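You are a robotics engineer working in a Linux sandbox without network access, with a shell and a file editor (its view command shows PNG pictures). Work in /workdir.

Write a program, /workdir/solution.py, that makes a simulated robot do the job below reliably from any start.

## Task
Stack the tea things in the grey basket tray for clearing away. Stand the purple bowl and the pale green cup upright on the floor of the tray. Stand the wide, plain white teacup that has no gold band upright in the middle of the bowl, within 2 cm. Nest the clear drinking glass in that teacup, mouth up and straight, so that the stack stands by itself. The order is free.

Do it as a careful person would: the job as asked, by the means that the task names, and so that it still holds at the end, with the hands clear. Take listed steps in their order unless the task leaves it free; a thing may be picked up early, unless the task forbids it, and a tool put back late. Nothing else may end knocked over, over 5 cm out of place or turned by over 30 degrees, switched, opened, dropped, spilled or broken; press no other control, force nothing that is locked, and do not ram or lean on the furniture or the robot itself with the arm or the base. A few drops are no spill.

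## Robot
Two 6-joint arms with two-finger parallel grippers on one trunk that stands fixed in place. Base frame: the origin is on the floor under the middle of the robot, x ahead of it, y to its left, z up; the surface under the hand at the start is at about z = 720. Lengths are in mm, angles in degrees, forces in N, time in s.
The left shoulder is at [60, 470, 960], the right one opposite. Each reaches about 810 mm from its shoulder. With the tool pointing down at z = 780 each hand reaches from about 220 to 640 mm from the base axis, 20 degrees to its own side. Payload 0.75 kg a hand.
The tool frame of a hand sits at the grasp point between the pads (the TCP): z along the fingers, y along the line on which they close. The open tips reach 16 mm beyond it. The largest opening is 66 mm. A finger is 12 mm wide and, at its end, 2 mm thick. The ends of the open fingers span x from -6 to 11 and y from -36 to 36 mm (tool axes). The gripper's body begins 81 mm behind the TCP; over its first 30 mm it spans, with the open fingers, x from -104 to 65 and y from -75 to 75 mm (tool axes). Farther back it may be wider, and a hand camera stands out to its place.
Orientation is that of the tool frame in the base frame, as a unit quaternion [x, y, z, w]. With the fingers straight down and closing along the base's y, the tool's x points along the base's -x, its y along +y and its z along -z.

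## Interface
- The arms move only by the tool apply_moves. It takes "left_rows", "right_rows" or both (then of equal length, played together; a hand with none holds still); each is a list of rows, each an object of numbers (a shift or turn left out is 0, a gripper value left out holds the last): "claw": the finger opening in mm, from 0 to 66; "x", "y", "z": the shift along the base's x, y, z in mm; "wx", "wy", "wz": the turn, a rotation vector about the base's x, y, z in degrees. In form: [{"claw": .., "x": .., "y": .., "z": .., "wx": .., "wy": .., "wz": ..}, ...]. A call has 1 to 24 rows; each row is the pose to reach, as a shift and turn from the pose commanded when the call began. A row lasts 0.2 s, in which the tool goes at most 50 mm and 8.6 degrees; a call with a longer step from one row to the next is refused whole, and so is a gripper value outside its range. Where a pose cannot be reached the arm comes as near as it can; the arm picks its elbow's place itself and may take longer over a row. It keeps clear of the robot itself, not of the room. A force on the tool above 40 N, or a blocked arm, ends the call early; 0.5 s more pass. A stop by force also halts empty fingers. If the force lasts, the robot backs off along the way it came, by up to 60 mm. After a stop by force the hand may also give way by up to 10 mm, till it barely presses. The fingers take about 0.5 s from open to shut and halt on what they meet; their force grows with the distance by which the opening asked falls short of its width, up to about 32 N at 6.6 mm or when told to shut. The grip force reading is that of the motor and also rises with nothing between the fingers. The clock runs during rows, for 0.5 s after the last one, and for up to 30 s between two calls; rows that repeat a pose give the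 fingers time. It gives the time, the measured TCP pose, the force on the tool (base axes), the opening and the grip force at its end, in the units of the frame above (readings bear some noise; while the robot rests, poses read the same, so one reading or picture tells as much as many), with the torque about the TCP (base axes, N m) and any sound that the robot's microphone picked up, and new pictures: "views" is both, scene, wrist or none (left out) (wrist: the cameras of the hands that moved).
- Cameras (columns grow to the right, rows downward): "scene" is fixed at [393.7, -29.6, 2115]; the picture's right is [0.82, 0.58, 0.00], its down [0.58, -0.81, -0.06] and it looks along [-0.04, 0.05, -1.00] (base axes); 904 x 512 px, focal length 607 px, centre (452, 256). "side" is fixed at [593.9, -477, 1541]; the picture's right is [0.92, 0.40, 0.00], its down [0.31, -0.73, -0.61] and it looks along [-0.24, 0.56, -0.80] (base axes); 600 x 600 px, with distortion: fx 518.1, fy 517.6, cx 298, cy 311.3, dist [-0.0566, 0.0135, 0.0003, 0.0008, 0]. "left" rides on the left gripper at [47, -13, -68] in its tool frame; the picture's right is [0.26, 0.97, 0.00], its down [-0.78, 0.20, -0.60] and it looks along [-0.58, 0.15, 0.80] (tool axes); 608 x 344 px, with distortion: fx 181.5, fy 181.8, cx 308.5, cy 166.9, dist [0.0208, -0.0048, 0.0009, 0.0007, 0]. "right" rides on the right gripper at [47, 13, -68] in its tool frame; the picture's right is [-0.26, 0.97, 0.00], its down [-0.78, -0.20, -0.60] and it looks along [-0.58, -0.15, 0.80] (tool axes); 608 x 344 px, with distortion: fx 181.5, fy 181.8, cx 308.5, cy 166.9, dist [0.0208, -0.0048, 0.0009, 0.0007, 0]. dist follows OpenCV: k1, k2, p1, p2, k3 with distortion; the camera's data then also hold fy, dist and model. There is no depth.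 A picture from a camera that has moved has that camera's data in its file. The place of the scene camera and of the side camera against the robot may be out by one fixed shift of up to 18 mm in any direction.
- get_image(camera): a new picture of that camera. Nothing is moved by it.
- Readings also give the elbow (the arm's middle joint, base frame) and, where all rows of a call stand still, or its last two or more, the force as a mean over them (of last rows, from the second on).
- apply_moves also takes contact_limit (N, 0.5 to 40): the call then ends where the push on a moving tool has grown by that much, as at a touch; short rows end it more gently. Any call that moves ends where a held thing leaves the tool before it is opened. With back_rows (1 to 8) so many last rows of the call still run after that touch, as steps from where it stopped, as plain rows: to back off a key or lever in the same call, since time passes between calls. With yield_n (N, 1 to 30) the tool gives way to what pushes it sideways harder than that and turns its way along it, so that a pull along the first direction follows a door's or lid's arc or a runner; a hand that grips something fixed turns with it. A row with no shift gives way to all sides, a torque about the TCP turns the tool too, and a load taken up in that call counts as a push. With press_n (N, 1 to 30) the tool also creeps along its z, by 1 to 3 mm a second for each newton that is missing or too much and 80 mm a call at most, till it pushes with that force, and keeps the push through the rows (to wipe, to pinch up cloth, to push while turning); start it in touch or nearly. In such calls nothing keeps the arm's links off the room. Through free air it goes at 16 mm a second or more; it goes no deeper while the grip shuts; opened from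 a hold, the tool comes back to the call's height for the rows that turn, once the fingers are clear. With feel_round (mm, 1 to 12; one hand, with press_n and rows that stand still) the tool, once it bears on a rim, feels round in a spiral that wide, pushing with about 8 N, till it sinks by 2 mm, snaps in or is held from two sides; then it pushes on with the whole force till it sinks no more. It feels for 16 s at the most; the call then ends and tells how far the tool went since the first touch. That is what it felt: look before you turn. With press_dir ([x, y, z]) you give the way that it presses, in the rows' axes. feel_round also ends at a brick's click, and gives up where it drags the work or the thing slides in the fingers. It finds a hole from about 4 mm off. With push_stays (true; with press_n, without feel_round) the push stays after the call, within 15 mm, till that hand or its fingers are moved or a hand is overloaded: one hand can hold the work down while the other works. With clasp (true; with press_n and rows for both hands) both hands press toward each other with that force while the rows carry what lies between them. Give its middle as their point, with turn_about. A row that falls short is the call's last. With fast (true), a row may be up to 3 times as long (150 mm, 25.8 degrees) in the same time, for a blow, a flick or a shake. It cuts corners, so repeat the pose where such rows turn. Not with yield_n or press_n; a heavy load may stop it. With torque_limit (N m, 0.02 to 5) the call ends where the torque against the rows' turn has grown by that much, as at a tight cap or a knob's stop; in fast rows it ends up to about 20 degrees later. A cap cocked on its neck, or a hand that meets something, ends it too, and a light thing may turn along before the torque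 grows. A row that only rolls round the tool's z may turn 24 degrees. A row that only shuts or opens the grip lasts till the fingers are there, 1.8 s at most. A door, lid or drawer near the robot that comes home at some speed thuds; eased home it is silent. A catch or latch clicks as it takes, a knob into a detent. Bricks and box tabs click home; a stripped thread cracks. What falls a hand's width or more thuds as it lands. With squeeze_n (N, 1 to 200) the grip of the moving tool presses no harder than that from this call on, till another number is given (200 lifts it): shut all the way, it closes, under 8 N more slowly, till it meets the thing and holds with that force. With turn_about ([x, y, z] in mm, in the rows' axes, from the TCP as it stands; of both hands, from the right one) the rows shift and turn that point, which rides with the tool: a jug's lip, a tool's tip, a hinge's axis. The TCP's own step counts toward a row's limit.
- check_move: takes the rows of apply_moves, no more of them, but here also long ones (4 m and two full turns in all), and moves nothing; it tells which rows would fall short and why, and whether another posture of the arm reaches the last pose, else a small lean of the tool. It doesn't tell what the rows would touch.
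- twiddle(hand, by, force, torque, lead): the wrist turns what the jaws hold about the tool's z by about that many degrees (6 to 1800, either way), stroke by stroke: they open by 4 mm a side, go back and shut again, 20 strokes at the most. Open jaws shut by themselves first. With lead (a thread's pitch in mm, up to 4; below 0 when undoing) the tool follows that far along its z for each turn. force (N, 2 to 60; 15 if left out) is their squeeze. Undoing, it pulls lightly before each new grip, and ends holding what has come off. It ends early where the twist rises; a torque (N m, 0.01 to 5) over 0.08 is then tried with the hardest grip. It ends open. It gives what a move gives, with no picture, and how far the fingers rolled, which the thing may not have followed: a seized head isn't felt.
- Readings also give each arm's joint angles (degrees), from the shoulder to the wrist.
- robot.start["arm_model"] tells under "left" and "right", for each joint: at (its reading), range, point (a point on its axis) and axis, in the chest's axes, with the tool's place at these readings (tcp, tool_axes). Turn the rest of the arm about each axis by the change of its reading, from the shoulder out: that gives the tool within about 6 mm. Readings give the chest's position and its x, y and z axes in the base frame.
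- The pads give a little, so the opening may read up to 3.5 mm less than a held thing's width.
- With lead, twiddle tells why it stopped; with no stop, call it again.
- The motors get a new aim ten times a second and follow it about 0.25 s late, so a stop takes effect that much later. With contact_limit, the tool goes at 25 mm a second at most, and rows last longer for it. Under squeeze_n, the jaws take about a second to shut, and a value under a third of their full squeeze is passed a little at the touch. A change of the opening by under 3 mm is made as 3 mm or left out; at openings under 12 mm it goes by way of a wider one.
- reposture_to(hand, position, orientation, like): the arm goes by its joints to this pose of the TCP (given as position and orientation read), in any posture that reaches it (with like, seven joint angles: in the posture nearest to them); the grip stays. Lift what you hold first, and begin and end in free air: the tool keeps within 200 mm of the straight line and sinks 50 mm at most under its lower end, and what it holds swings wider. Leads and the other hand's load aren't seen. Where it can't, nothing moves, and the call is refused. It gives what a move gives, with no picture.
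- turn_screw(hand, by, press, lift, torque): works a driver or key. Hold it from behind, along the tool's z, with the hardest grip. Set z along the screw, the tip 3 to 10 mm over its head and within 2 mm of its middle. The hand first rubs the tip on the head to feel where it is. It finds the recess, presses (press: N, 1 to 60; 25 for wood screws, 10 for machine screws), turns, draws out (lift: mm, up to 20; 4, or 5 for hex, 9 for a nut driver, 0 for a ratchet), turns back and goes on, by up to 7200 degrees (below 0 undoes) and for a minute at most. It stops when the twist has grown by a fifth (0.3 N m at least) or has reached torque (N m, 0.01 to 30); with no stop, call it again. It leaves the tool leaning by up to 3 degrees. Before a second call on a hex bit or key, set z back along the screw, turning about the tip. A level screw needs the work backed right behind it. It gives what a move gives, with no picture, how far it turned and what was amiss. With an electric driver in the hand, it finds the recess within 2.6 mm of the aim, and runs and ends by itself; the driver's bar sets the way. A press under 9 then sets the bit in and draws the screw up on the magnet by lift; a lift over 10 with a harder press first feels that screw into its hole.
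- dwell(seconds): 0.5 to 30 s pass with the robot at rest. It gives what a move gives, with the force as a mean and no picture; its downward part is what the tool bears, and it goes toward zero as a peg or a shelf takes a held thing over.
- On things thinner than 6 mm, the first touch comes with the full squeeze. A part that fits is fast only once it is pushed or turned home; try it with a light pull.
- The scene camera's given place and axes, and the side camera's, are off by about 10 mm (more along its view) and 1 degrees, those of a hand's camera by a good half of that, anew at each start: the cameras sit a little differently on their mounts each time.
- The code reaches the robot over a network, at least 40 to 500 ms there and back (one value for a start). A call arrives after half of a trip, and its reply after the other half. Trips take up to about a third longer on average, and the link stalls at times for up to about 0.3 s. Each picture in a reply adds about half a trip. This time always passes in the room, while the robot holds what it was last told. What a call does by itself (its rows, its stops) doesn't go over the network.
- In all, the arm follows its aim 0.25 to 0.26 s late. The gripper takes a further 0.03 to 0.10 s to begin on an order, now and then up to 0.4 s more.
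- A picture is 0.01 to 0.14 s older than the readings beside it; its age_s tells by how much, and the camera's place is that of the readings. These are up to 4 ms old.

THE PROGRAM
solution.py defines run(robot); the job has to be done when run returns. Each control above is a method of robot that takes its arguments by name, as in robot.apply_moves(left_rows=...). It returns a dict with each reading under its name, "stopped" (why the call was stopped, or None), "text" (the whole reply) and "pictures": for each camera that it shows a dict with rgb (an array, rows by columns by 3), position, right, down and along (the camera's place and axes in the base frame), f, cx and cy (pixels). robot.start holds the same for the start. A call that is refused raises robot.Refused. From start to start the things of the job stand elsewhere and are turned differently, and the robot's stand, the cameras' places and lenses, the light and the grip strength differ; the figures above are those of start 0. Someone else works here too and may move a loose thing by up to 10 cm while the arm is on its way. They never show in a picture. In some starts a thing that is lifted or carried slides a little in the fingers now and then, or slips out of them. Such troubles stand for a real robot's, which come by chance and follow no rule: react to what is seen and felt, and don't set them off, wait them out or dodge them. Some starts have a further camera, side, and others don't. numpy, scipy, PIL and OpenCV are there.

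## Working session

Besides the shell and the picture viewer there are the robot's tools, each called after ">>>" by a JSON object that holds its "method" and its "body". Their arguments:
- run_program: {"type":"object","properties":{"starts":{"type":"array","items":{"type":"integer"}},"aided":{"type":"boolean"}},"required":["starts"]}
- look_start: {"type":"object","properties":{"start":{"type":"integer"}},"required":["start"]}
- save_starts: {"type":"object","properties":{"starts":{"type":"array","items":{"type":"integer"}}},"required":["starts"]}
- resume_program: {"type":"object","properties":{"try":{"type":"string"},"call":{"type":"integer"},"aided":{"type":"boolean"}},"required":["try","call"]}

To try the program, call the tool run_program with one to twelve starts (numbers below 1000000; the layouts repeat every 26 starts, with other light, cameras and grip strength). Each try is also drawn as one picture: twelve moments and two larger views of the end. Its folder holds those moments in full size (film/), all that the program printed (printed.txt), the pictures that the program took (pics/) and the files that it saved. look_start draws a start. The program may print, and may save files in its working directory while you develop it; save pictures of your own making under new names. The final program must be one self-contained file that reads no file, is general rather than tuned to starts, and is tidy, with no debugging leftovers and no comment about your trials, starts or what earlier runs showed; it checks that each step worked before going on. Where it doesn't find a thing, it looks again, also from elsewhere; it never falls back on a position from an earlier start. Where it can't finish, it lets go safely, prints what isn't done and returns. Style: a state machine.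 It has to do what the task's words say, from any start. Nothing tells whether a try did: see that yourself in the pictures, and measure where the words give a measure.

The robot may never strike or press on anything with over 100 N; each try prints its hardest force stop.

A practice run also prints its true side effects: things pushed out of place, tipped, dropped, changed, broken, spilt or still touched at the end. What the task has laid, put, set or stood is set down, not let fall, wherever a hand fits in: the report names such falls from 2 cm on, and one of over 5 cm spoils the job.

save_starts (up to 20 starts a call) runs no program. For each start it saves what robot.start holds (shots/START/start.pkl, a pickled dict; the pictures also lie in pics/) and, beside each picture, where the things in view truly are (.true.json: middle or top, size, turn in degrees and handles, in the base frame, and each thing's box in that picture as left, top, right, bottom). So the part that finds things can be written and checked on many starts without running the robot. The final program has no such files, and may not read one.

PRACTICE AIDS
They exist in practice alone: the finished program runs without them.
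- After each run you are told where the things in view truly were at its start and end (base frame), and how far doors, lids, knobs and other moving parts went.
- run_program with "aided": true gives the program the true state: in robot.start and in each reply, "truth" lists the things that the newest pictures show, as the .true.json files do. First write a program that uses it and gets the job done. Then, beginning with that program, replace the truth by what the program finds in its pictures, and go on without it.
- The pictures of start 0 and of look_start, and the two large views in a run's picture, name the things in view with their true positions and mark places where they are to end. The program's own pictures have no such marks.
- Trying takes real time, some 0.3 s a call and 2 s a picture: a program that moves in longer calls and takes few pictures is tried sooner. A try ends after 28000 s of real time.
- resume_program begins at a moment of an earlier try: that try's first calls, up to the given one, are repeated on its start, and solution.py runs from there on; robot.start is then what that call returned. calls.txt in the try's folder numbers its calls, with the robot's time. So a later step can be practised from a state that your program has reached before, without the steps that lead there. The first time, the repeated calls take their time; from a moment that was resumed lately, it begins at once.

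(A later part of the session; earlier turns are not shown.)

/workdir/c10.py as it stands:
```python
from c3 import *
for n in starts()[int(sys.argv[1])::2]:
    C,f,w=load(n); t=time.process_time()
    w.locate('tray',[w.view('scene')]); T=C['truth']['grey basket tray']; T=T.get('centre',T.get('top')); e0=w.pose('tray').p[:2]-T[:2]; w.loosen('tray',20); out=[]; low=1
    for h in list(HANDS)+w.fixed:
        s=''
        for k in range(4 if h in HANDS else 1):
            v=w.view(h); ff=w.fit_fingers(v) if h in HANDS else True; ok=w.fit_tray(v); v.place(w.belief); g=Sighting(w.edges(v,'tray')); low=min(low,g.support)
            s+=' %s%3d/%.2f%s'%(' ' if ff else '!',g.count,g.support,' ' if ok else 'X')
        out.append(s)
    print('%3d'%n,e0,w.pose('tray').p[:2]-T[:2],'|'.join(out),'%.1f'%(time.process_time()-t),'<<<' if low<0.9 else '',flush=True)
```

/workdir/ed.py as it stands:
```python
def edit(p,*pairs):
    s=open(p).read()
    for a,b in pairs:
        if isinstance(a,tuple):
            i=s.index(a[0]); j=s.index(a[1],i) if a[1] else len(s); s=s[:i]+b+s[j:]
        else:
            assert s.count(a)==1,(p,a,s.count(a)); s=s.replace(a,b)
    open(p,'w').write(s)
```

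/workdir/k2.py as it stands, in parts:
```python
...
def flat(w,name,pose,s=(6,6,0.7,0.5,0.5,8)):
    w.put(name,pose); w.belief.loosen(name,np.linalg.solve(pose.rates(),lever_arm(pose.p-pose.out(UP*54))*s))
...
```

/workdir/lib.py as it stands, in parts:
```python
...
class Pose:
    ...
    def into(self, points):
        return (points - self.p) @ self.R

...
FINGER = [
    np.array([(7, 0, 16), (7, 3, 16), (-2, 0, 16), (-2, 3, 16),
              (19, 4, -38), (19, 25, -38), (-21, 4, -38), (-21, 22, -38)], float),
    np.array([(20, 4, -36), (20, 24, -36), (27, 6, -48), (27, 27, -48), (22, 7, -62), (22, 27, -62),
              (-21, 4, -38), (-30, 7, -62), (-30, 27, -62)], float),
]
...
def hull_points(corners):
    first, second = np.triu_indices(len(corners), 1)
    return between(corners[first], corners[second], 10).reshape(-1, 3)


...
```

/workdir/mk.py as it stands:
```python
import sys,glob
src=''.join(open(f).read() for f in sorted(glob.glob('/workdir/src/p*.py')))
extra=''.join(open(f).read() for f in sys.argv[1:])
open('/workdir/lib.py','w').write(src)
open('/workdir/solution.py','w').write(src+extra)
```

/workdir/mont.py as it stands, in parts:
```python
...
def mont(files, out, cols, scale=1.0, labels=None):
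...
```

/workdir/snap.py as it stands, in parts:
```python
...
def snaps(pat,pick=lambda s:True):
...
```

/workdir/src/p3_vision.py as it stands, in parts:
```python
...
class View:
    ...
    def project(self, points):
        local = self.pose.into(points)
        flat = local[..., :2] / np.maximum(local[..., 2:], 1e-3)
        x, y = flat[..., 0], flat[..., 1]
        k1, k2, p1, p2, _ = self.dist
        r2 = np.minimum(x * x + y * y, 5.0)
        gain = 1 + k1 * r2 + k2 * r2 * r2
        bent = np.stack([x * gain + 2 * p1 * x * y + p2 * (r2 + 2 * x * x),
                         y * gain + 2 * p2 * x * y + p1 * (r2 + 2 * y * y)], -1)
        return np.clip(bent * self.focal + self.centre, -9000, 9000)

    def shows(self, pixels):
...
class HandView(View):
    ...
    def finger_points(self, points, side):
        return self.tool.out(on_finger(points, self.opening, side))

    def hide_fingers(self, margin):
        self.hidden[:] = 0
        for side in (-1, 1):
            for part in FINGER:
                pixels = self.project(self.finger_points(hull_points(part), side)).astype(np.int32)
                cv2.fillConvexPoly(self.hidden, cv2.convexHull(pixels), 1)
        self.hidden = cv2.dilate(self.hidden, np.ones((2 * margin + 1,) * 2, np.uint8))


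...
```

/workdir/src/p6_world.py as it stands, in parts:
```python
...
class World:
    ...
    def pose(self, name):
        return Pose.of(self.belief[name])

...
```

View /workdir/v/a.png

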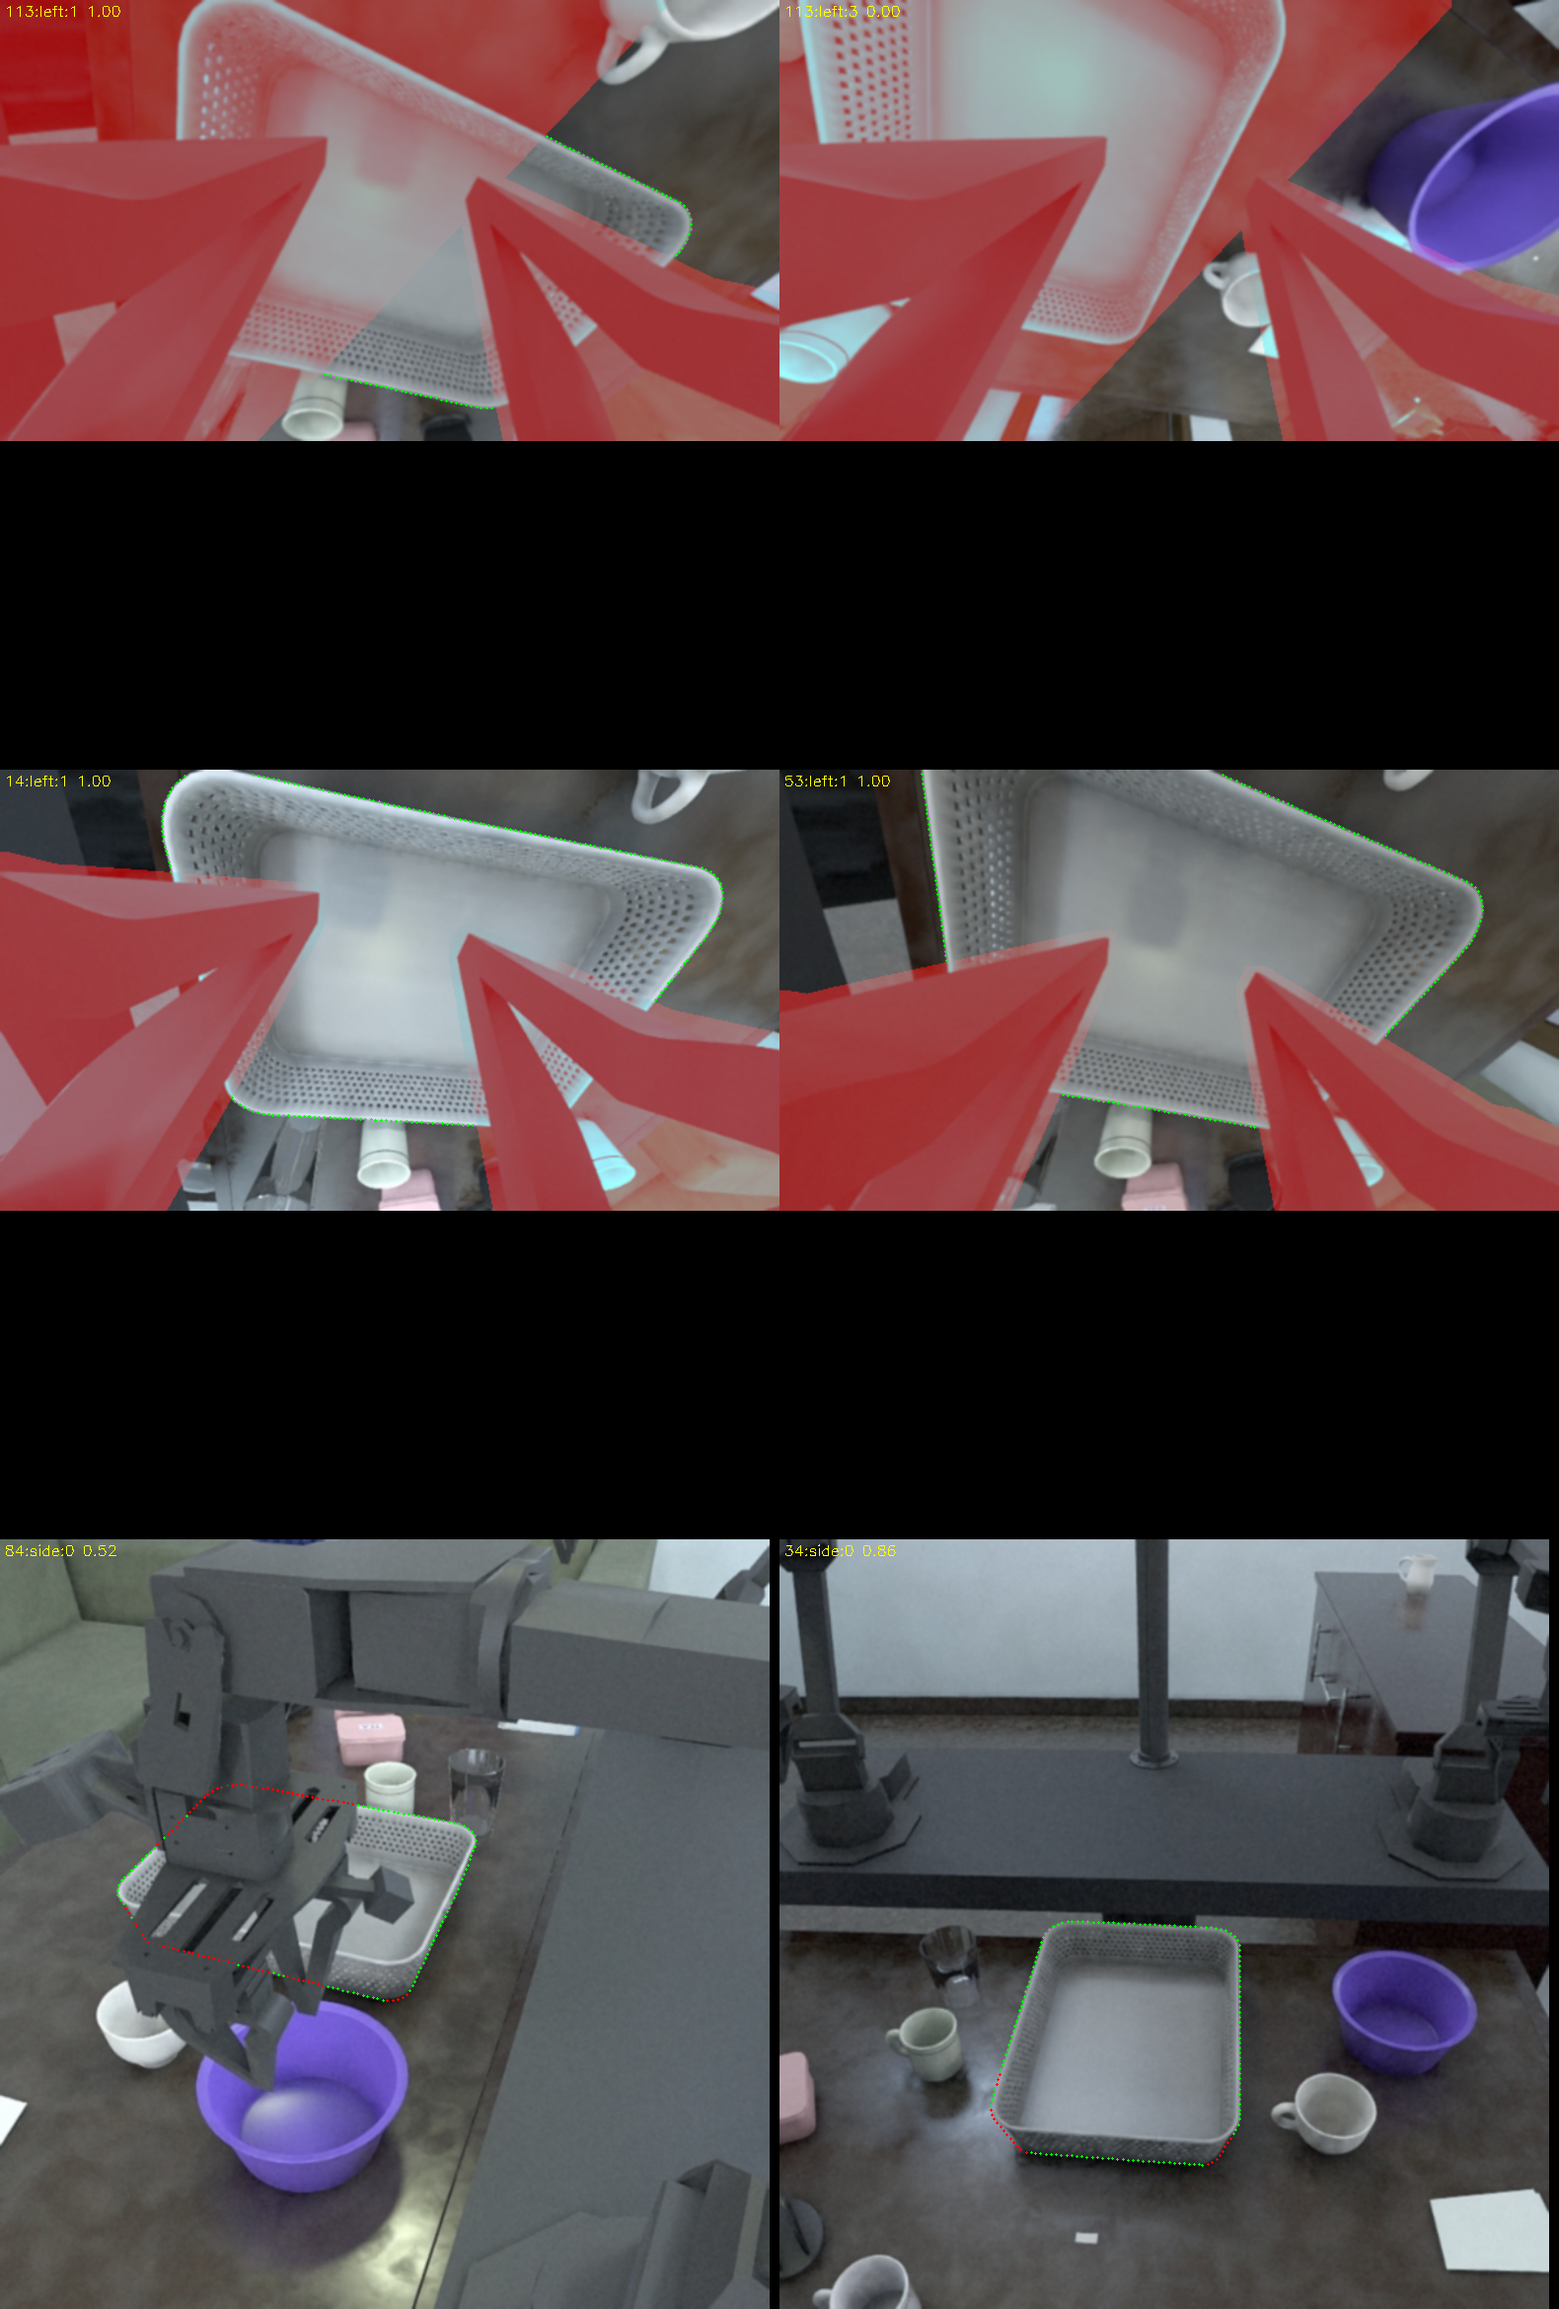

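```bash
cd /workdir && python3 - <<'E'
from ed import edit
edit('src/p3_vision.py',('''        flat = local[..., :2] / np.maximum(local[..., 2:], 1e-3)
        x, y = flat[..., 0], flat[..., 1]
''','''        depth = np.maximum(local[..., 2], np.hypot(local[..., 0], local[..., 1]) / 5 + 1e-3)
        x, y = local[..., 0] / depth, local[..., 1] / depth
'''),('        return np.clip(bent * self.focal + self.centre, -9000, 9000)\n','        return bent * self.focal + self.centre\n'),
('''        for side in (-1, 1):
            for part in FINGER:
                pixels = self.project(self.finger_points(hull_points(part), side)).astype(np.int32)
                cv2.fillConvexPoly(self.hidden, cv2.convexHull(pixels), 1)
''','''        for side, part in product((-1, 1), FINGER):
            points = self.finger_points(hull_points(part), side)
            pixels = self.project(points[self.pose.into(points)[:, 2] > 0]).astype(np.int32)
            cv2.fillConvexPoly(self.hidden, cv2.convexHull(pixels), 1)
'''))
E
python3 mk.py devtools.py; cat > c12.py <<'E'
from snap import *
ims=[];labs=[]
for run,hand in (('035_start113','left'),('030_start14','left'),('031_start28','right'),('022_start53','left')):
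    L=[(s,w,v) for s,w,v in snaps(run,lambda s:s['camera']==hand and s['state'] in('calibrate','approach','lift','lower')) if v.hide_fingers(5) or True]
    got={}
    for s,w,v in L: got[s['state']]=(s,v)
    for st in ('calibrate','approach','lower'):
        if st not in got: continue
        s,v=got[st]; im=((np.clip(v.rgb[...,::-1],0,255)/255.)**.6*255).astype(np.uint8)
        cs,_=cv2.findContours(v.hidden,cv2.RETR_LIST,cv2.CHAIN_APPROX_NONE); cv2.drawContours(im,cs,-1,(0,0,255),1); ims.append(im); labs.append('%s %s %.0f'%(run,st,v.opening))
mont(ims,'v/a.png',3,1,labs)
E
python3 c12.py
```

```text
(no output)
```

View /workdir/v/a.png

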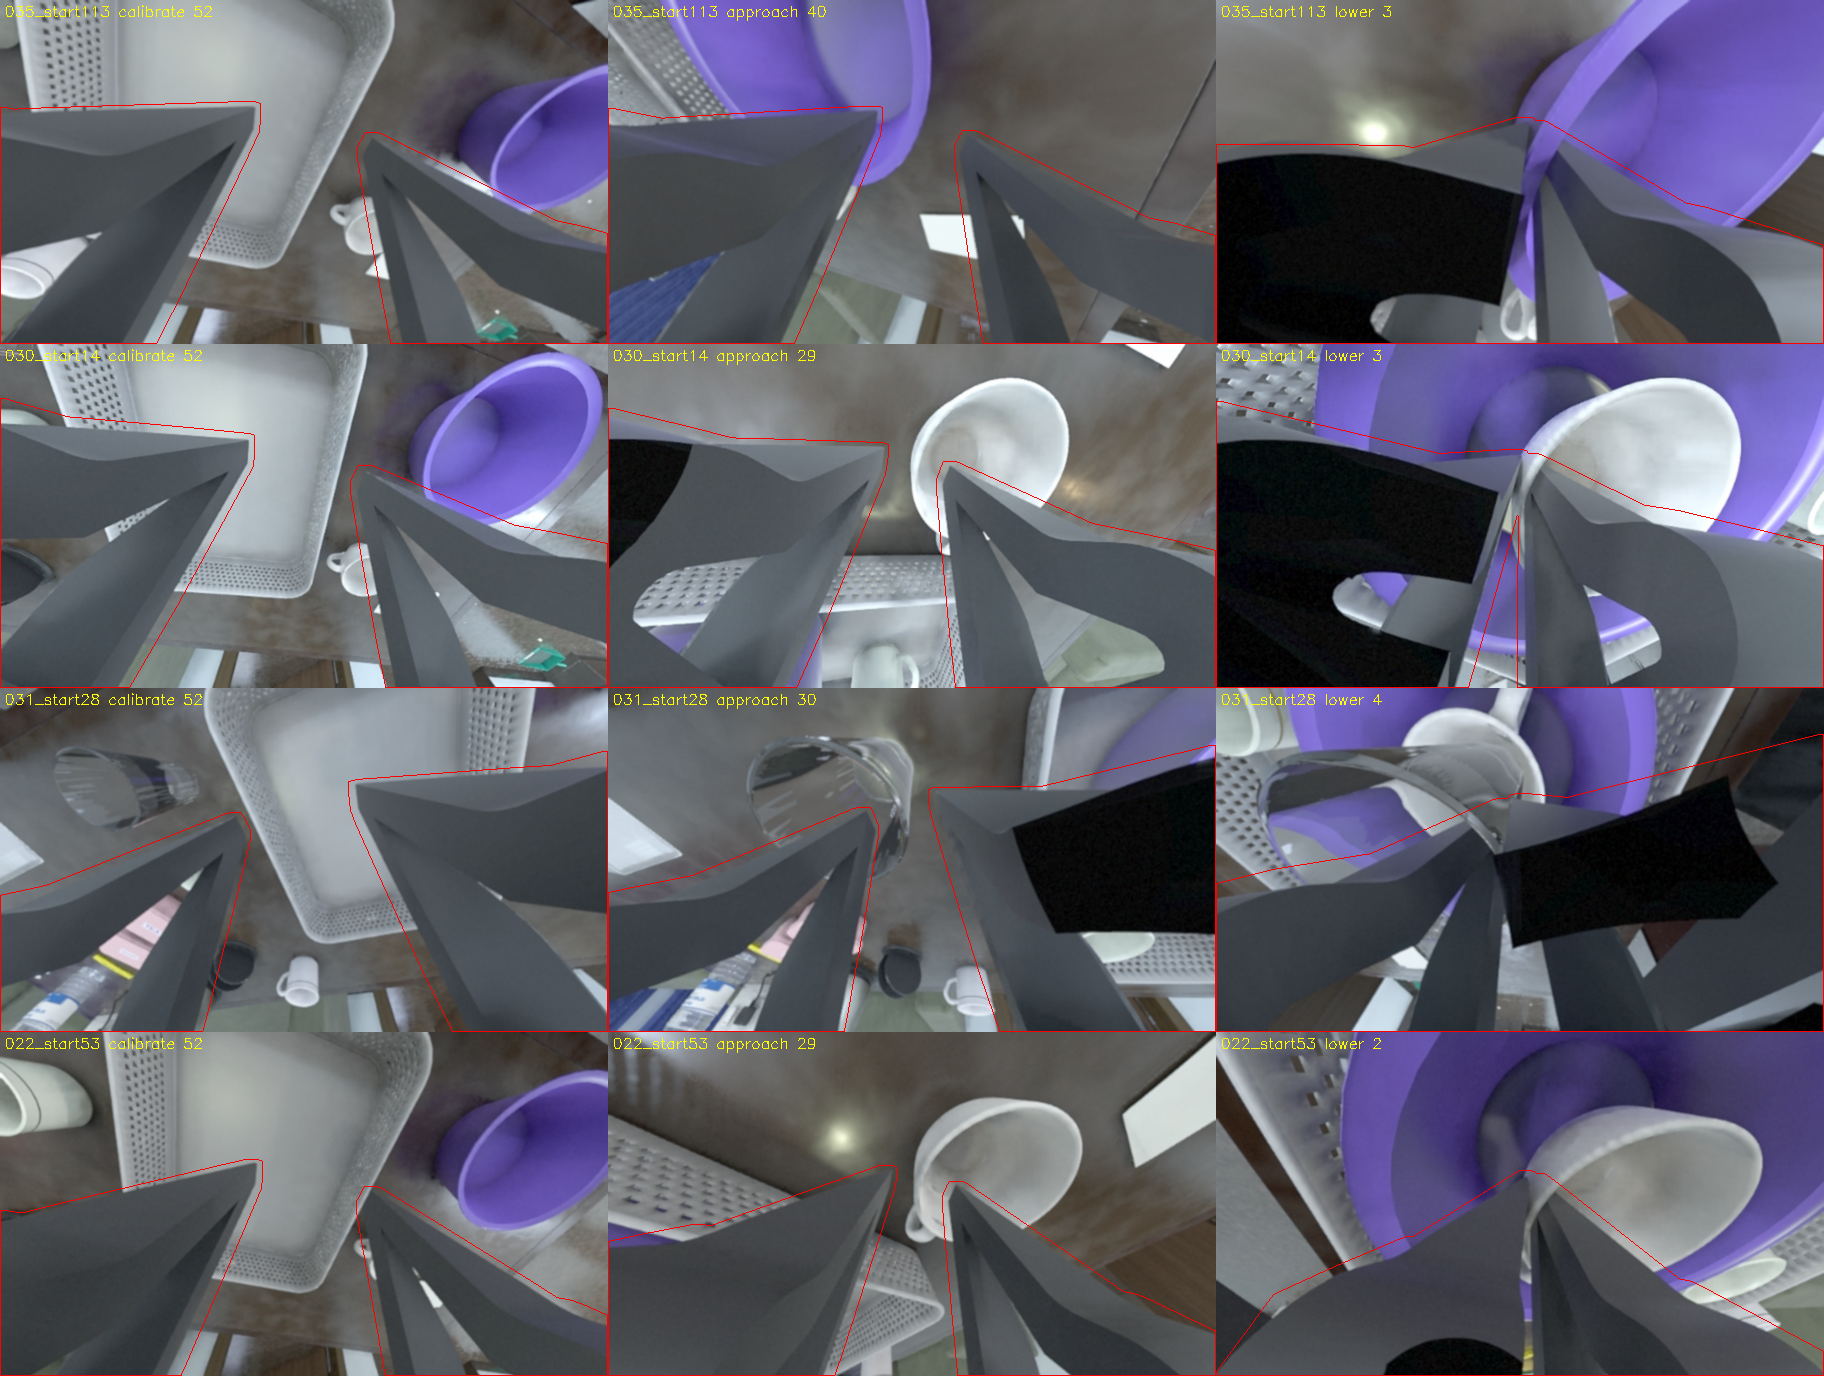

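```bash
cd /workdir && export OMP_NUM_THREADS=1; (python3 c10.py 0 > /tmp/a.txt  & python3 c10.py 1 > /tmp/b.txt ; wait); sort -n /tmp/a.txt /tmp/b.txt | grep '<<<\|^1[01][0-9]'; python3 mk.py devtools.py; mkdir -p old/src_036 && cp src/* old/src_036/
```

```text
 32 [  0.3 -18.2] [ -0.1   1.4]   122/1.00   184/0.98   119/1.00  !132/1.00 |  104/1.00   151/0.89  !103/1.00   107/1.00 |  190/1.00 |  188/0.92  2.6 <<<
 33 [-13.1   9.3] [  2.5   4.3]   114/1.00   166/1.00  ! 89/1.00   113/1.00 |  110/0.98   148/0.93   117/1.00  !118/1.00 |  136/1.00 |  199/0.90  3.0 <<<
 34 [  2.7  20.0] [  3.0  -1.1]   107/1.00   139/1.00   116/1.00  !105/0.98 |   98/1.00   129/0.98   107/1.00  !100/0.97 |  153/1.00 |  168/0.86  2.6 <<<
 53 [ 27.1   5.0] [ -1.4  -0.1]  !112/1.00   168/1.00   134/1.00  !125/1.00 |  115/1.00   158/0.90  !117/1.00  !109/1.00 |  153/1.00  2.7 <<<
 79 [ -2.6  -4.8] [ -2.8  -0.8]   111/1.00   153/1.00   114/1.00   107/1.00 |  112/1.00   153/0.89  !114/1.00   108/1.00 |  223/0.92 |  177/0.95  2.6 <<<
 84 [ 10.8   9.0] [  1.3   3.1]  !110/0.98   170/1.00   113/1.00  !119/1.00 |  107/1.00   156/0.90  !114/1.00  !112/1.00 |  169/1.00 |  177/0.10X 3.2 <<<
109 [ 24.2 -42.5] [ -6.9   2.4]   115/1.00   170/1.00   121/1.00   109/1.00 |  110/0.96   147/0.95  !115/1.00  !123/1.00 |  158/1.00 |  181/0.97  2.3 
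113 [ 19.5 -13.1] [ -0.2   4.3]  !113/0.90   174/1.00    92/1.00   116/1.00 |  108/1.00   178/0.94   110/1.00   113/1.00 |  148/0.97 |  178/0.97  2.8 
115 [ 29.8 -23.0] [  0.9  -1.4]   100/0.99   145/1.00   105/1.00  !108/1.00 |  113/1.00   162/0.93  !132/1.00   112/1.00 |  153/1.00 |  189/0.94  2.1 
```

>>> {"method": "run_program", "body": {"starts": [109,113,115,29], "aided": true}}

```text
start 109: the program ran to its end; ended at 277 s after 152 calls; force stops 0; side effects: none; picture: runs/036_start109/film.png
truly, at the start (base frame, mm): purple plastic bowl middle [324.0, 354.0, 760.0], turned 135.0 degrees; grey basket tray top [448.0, -22.0, 723.0], turned -79.0 degrees; gold-banded cup middle [435.0, -254.0, 755.0], turned -90.0 degrees; teacup middle [520.0, 228.0, 751.0], turned -90.0 degrees; purple tub top [324.0, 354.0, 724.0], turned 135.0 degrees; drinking glass middle [320.0, -240.0, 774.0], turned -90.0 degrees; teacup top [520.0, 240.0, 727.0], turned -90.0 degrees; grey basket tray middle [448.0, -22.0, 754.0], turned -79.0 degrees; small paper scrap middle [654.0, -23.0, 721.0], its own corners [[649.0, -12.0, 721.0], [649.0, -34.0, 721.0], [659.0, -34.0, 721.0], [659.0, -12.0, 720.0]], 100% lying open; paper napkin middle [627.0, 403.0, 725.0], its own corners [[582.0, 457.0, 724.0], [599.0, 340.0, 725.0], [672.0, 350.0, 725.0], [656.0, 467.0, 725.0]], 100% lying open; paper napkin middle [630.0, 407.0, 724.0], its own corners [[587.0, 461.0, 724.0], [599.0, 344.0, 724.0], [673.0, 352.0, 724.0], [661.0, 469.0, 724.0]], 100% lying open; paper napkin middle [636.0, 399.0, 724.0], its own corners [[600.0, 458.0, 724.0], [599.0, 340.0, 724.0], [673.0, 340.0, 724.0], [674.0, 458.0, 724.0]], 100% lying open; pink tea box lid middle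 [520.0, -405.0, 765.0], turned 25.0 degrees; pink tea box middle [520.0, -405.0, 743.0], turned 25.0 degrees
truly, at the end (base frame, mm): purple plastic bowl middle [379.0, -11.0, 763.0], turned 165.0 degrees; grey basket tray top [448.0, -22.0, 723.0], turned -79.0 degrees; gold-banded cup middle [524.0, -62.0, 758.0], turned 34.0 degrees; teacup middle [384.0, -20.0, 758.0], turned -116.0 degrees; purple tub top [379.0, -11.0, 727.0], turned 165.0 degrees; drinking glass middle [389.0, -9.0, 793.0], turned 35.0 degrees; teacup top [389.0, -9.0, 734.0], turned -116.0 degrees; left zip lip middle [231.0, -595.0, 723.0], turned -86.0 degrees; pink tea box lid middle [520.0, -405.0, 765.0], turned 25.0 degrees; clear zip bag middle [298.0, -650.0, 727.0]; middle zip lip middle [235.0, -655.0, 723.0], turned -86.0 degrees; pink tea box middle [520.0, -405.0, 743.0], turned 25.0 degrees; pink sugar box lid middle [565.0, -500.0, 765.0], turned 28.0 degrees; bag clip catch middle [505.0, -572.0, 725.0], turned to -0.0 degrees (shut 0.0, open 35.0); bag clip arm middle [482.0, -614.0, 725.0], turned to 0.0 degrees (shut 0.0, open 70.0); right zip lip middle [239.0, -714.0, 723.0], turned -86.0 degrees
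truly, parts that move: bag clip catch turns from 0 (shut) to 35 (open) degrees: -0 at the start, -0 to -0 on the way, -0 at the end; bag clip arm turns from 0 (shut) to 70 (open) degrees: 0 at the start, 0 to 0 on the way, 0 at the end

start 113: the program ran to its end; ended at 318 s after 155 calls; force stops 0; side effects: none; picture: runs/036_start113/film.png
truly, at the start (base frame, mm): purple plastic bowl middle [321.0, 372.0, 760.0], turned 56.0 degrees; grey basket tray top [460.0, -11.0, 723.0], turned -90.0 degrees; gold-banded cup middle [435.0, -254.0, 755.0], turned -90.0 degrees; teacup middle [520.0, 228.0, 751.0], turned -90.0 degrees; purple tub top [321.0, 372.0, 724.0], turned 56.0 degrees; drinking glass middle [320.0, -240.0, 774.0], turned -90.0 degrees; teacup top [520.0, 240.0, 727.0], turned -90.0 degrees; grey basket tray middle [460.0, -11.0, 754.0], turned -90.0 degrees; paper napkin middle [627.0, 403.0, 725.0], its own corners [[582.0, 457.0, 724.0], [599.0, 340.0, 725.0], [672.0, 350.0, 725.0], [656.0, 467.0, 725.0]], 100% lying open; paper napkin middle [630.0, 407.0, 724.0], its own corners [[587.0, 461.0, 724.0], [599.0, 344.0, 724.0], [673.0, 352.0, 724.0], [661.0, 469.0, 724.0]], 100% lying open; paper napkin middle [636.0, 399.0, 724.0], its own corners [[600.0, 458.0, 724.0], [599.0, 340.0, 724.0], [673.0, 340.0, 724.0], [674.0, 458.0, 724.0]], 100% lying open; pink tea box lid middle [520.0, -405.0, 765.0], turned 25.0 degrees
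truly, at the end (base frame, mm): purple plastic bowl middle [396.0, -9.0, 763.0], turned -109.0 degrees; grey basket tray top [460.0, -11.0, 723.0], turned -90.0 degrees; gold-banded cup middle [541.0, -71.0, 758.0], turned 19.0 degrees; teacup middle [399.0, -21.0, 758.0], turned -119.0 degrees; purple tub top [396.0, -9.0, 727.0], turned -109.0 degrees; drinking glass middle [404.0, -10.0, 793.0], turned 1.0 degrees; teacup top [404.0, -10.0, 734.0], turned -119.0 degrees; left zip lip middle [231.0, -595.0, 723.0], turned -86.0 degrees; pink tea box lid middle [520.0, -405.0, 765.0], turned 25.0 degrees; clear zip bag middle [298.0, -650.0, 727.0]; middle zip lip middle [235.0, -655.0, 723.0], turned -86.0 degrees; pink tea box middle [520.0, -405.0, 743.0], turned 25.0 degrees; pink sugar box lid middle [565.0, -500.0, 765.0], turned 28.0 degrees; bag clip catch middle [505.0, -572.0, 725.0], turned to -0.0 degrees (shut 0.0, open 35.0); bag clip arm middle [482.0, -614.0, 725.0], turned to 0.0 degrees (shut 0.0, open 70.0); right zip lip middle [239.0, -714.0, 723.0], turned -86.0 degrees
truly, parts that move: bag clip arm turns from 0 (shut) to 70 (open) degrees: 0 at the start, 0 to 0 on the way, 0 at the end; bag clip catch turns from 0 (shut) to 35 (open) degrees: -0 at the start, -0 to -0 on the way, -0 at the end

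start 115: the program ran to its end; ended at 344 s after 167 calls; force stops 0; side effects: none; picture: runs/036_start115/film.png
truly, at the start (base frame, mm): purple plastic bowl middle [312.0, 281.0, 760.0], turned 32.0 degrees; grey basket tray top [410.0, -17.0, 723.0], turned 86.0 degrees; gold-banded cup middle [435.0, -254.0, 755.0], turned -90.0 degrees; teacup middle [520.0, 228.0, 751.0], turned -90.0 degrees; purple tub top [312.0, 281.0, 724.0], turned 32.0 degrees; drinking glass middle [320.0, -240.0, 774.0], turned -90.0 degrees; teacup top [520.0, 240.0, 727.0], turned -90.0 degrees; grey basket tray middle [410.0, -17.0, 754.0], turned 86.0 degrees; paper napkin middle [627.0, 404.0, 725.0], its own corners [[582.0, 457.0, 724.0], [599.0, 340.0, 725.0], [672.0, 350.0, 725.0], [656.0, 467.0, 725.0]], 100% lying open; pink tea box lid middle [520.0, -405.0, 765.0], turned 25.0 degrees; paper napkin middle [630.0, 407.0, 724.0], its own corners [[587.0, 462.0, 724.0], [599.0, 344.0, 724.0], [673.0, 352.0, 724.0], [660.0, 469.0, 724.0]], 100% lying open; small paper scrap middle [654.0, -23.0, 721.0], its own corners [[649.0, -12.0, 721.0], [649.0, -34.0, 721.0], [659.0, -34.0, 721.0], [659.0, -12.0, 720.0]], 100% lying open; paper napkin middle [636.0, 399.0, 724.0], its own corners [[599.0, 458.0, 724.0], [599.0, 340.0, 724.0], [673.0, 340.0, 724.0], [673.0, 458.0, 724.0]], 100% lying open; pink tea box middle [520.0, -405.0, 743.0], turned 25.0 degrees
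truly, at the end (base frame, mm): purple plastic bowl middle [350.0, -1.0, 763.0], turned 15.0 degrees; grey basket tray top [410.0, -17.0, 723.0], turned 86.0 degrees; gold-banded cup middle [490.0, -77.0, 758.0], turned 14.0 degrees; teacup middle [355.0, -9.0, 758.0], turned -123.0 degrees; purple tub top [350.0, -1.0, 727.0], turned 15.0 degrees; drinking glass middle [360.0, 2.0, 793.0], turned -1.0 degrees; teacup top [362.0, 1.0, 734.0], turned -123.0 degrees; left zip lip middle [231.0, -595.0, 723.0], turned -86.0 degrees; pink tea box lid middle [520.0, -405.0, 765.0], turned 25.0 degrees; clear zip bag middle [298.0, -650.0, 727.0]; middle zip lip middle [235.0, -655.0, 723.0], turned -86.0 degrees; pink tea box middle [520.0, -405.0, 743.0], turned 25.0 degrees; pink sugar box lid middle [565.0, -500.0, 765.0], turned 28.0 degrees; bag clip arm middle [482.0, -613.0, 725.0], turned to 0.0 degrees (shut 0.0, open 70.0); right zip lip middle [239.0, -714.0, 723.0], turned -86.0 degrees; yellow bag clip middle [483.0, -619.0, 725.0], turned 62.0 degrees
truly, parts that move: bag clip catch turns from 0 (shut) to 35 (open) degrees: -0 at the start, -0 to -0 on the way, -0 at the end; bag clip arm turns from 0 (shut) to 70 (open) degrees: 0 at the start, 0 to 0 on the way, 0 at the end
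approach: the purple bowl is not where it was

start 29: the program ran to its end; ended at 309 s after 159 calls; force stops 0; side effects: none; picture: runs/036_start29/film.png
truly, at the start (base frame, mm): purple plastic bowl middle [340.0, 277.0, 760.0], turned -121.0 degrees; grey basket tray top [376.0, -15.0, 723.0], turned -94.0 degrees; gold-banded cup middle [435.0, -254.0, 755.0], turned -90.0 degrees; teacup middle [520.0, 228.0, 751.0], turned -90.0 degrees; purple tub top [340.0, 277.0, 724.0], turned -121.0 degrees; drinking glass middle [320.0, -240.0, 774.0], turned -90.0 degrees; teacup top [520.0, 240.0, 727.0], turned -90.0 degrees; grey basket tray middle [376.0, -15.0, 754.0], turned -94.0 degrees; small paper scrap middle [654.0, -23.0, 721.0], its own corners [[649.0, -12.0, 721.0], [649.0, -34.0, 721.0], [659.0, -34.0, 721.0], [659.0, -12.0, 720.0]], 100% lying open; pink tea box lid middle [520.0, -405.0, 765.0], turned 25.0 degrees
truly, at the end (base frame, mm): purple plastic bowl middle [318.0, -3.0, 763.0], turned -121.0 degrees; grey basket tray top [376.0, -15.0, 723.0], turned -94.0 degrees; gold-banded cup middle [460.0, -67.0, 758.0], turned 45.0 degrees; teacup middle [316.0, -17.0, 758.0], turned -119.0 degrees; purple tub top [318.0, -3.0, 727.0], turned -121.0 degrees; drinking glass middle [323.0, -5.0, 793.0], turned -48.0 degrees; teacup top [322.0, -7.0, 734.0], turned -119.0 degrees; left zip lip middle [231.0, -595.0, 723.0], turned -86.0 degrees; clear zip bag middle [298.0, -650.0, 727.0]; pink tea box lid middle [520.0, -405.0, 765.0], turned 25.0 degrees; middle zip lip middle [235.0, -655.0, 723.0], turned -86.0 degrees; pink tea box middle [520.0, -405.0, 743.0], turned 25.0 degrees; pink sugar box lid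 middle [565.0, -500.0, 765.0], turned 28.0 degrees; right zip lip middle [239.0, -714.0, 723.0], turned -86.0 degrees; bag clip catch middle [505.0, -572.0, 725.0], turned to -0.0 degrees (shut 0.0, open 35.0); bag clip arm middle [482.0, -613.0, 725.0], turned to 0.0 degrees (shut 0.0, open 70.0)
truly, parts that move: bag clip catch turns from 0 (shut) to 35 (open) degrees: -0 at the start, -0 to -0 on the way, -0 at the end; bag clip arm turns from 0 (shut) to 70 (open) degrees: 0 at the start, 0 to 0 on the way, 0 at the end
```

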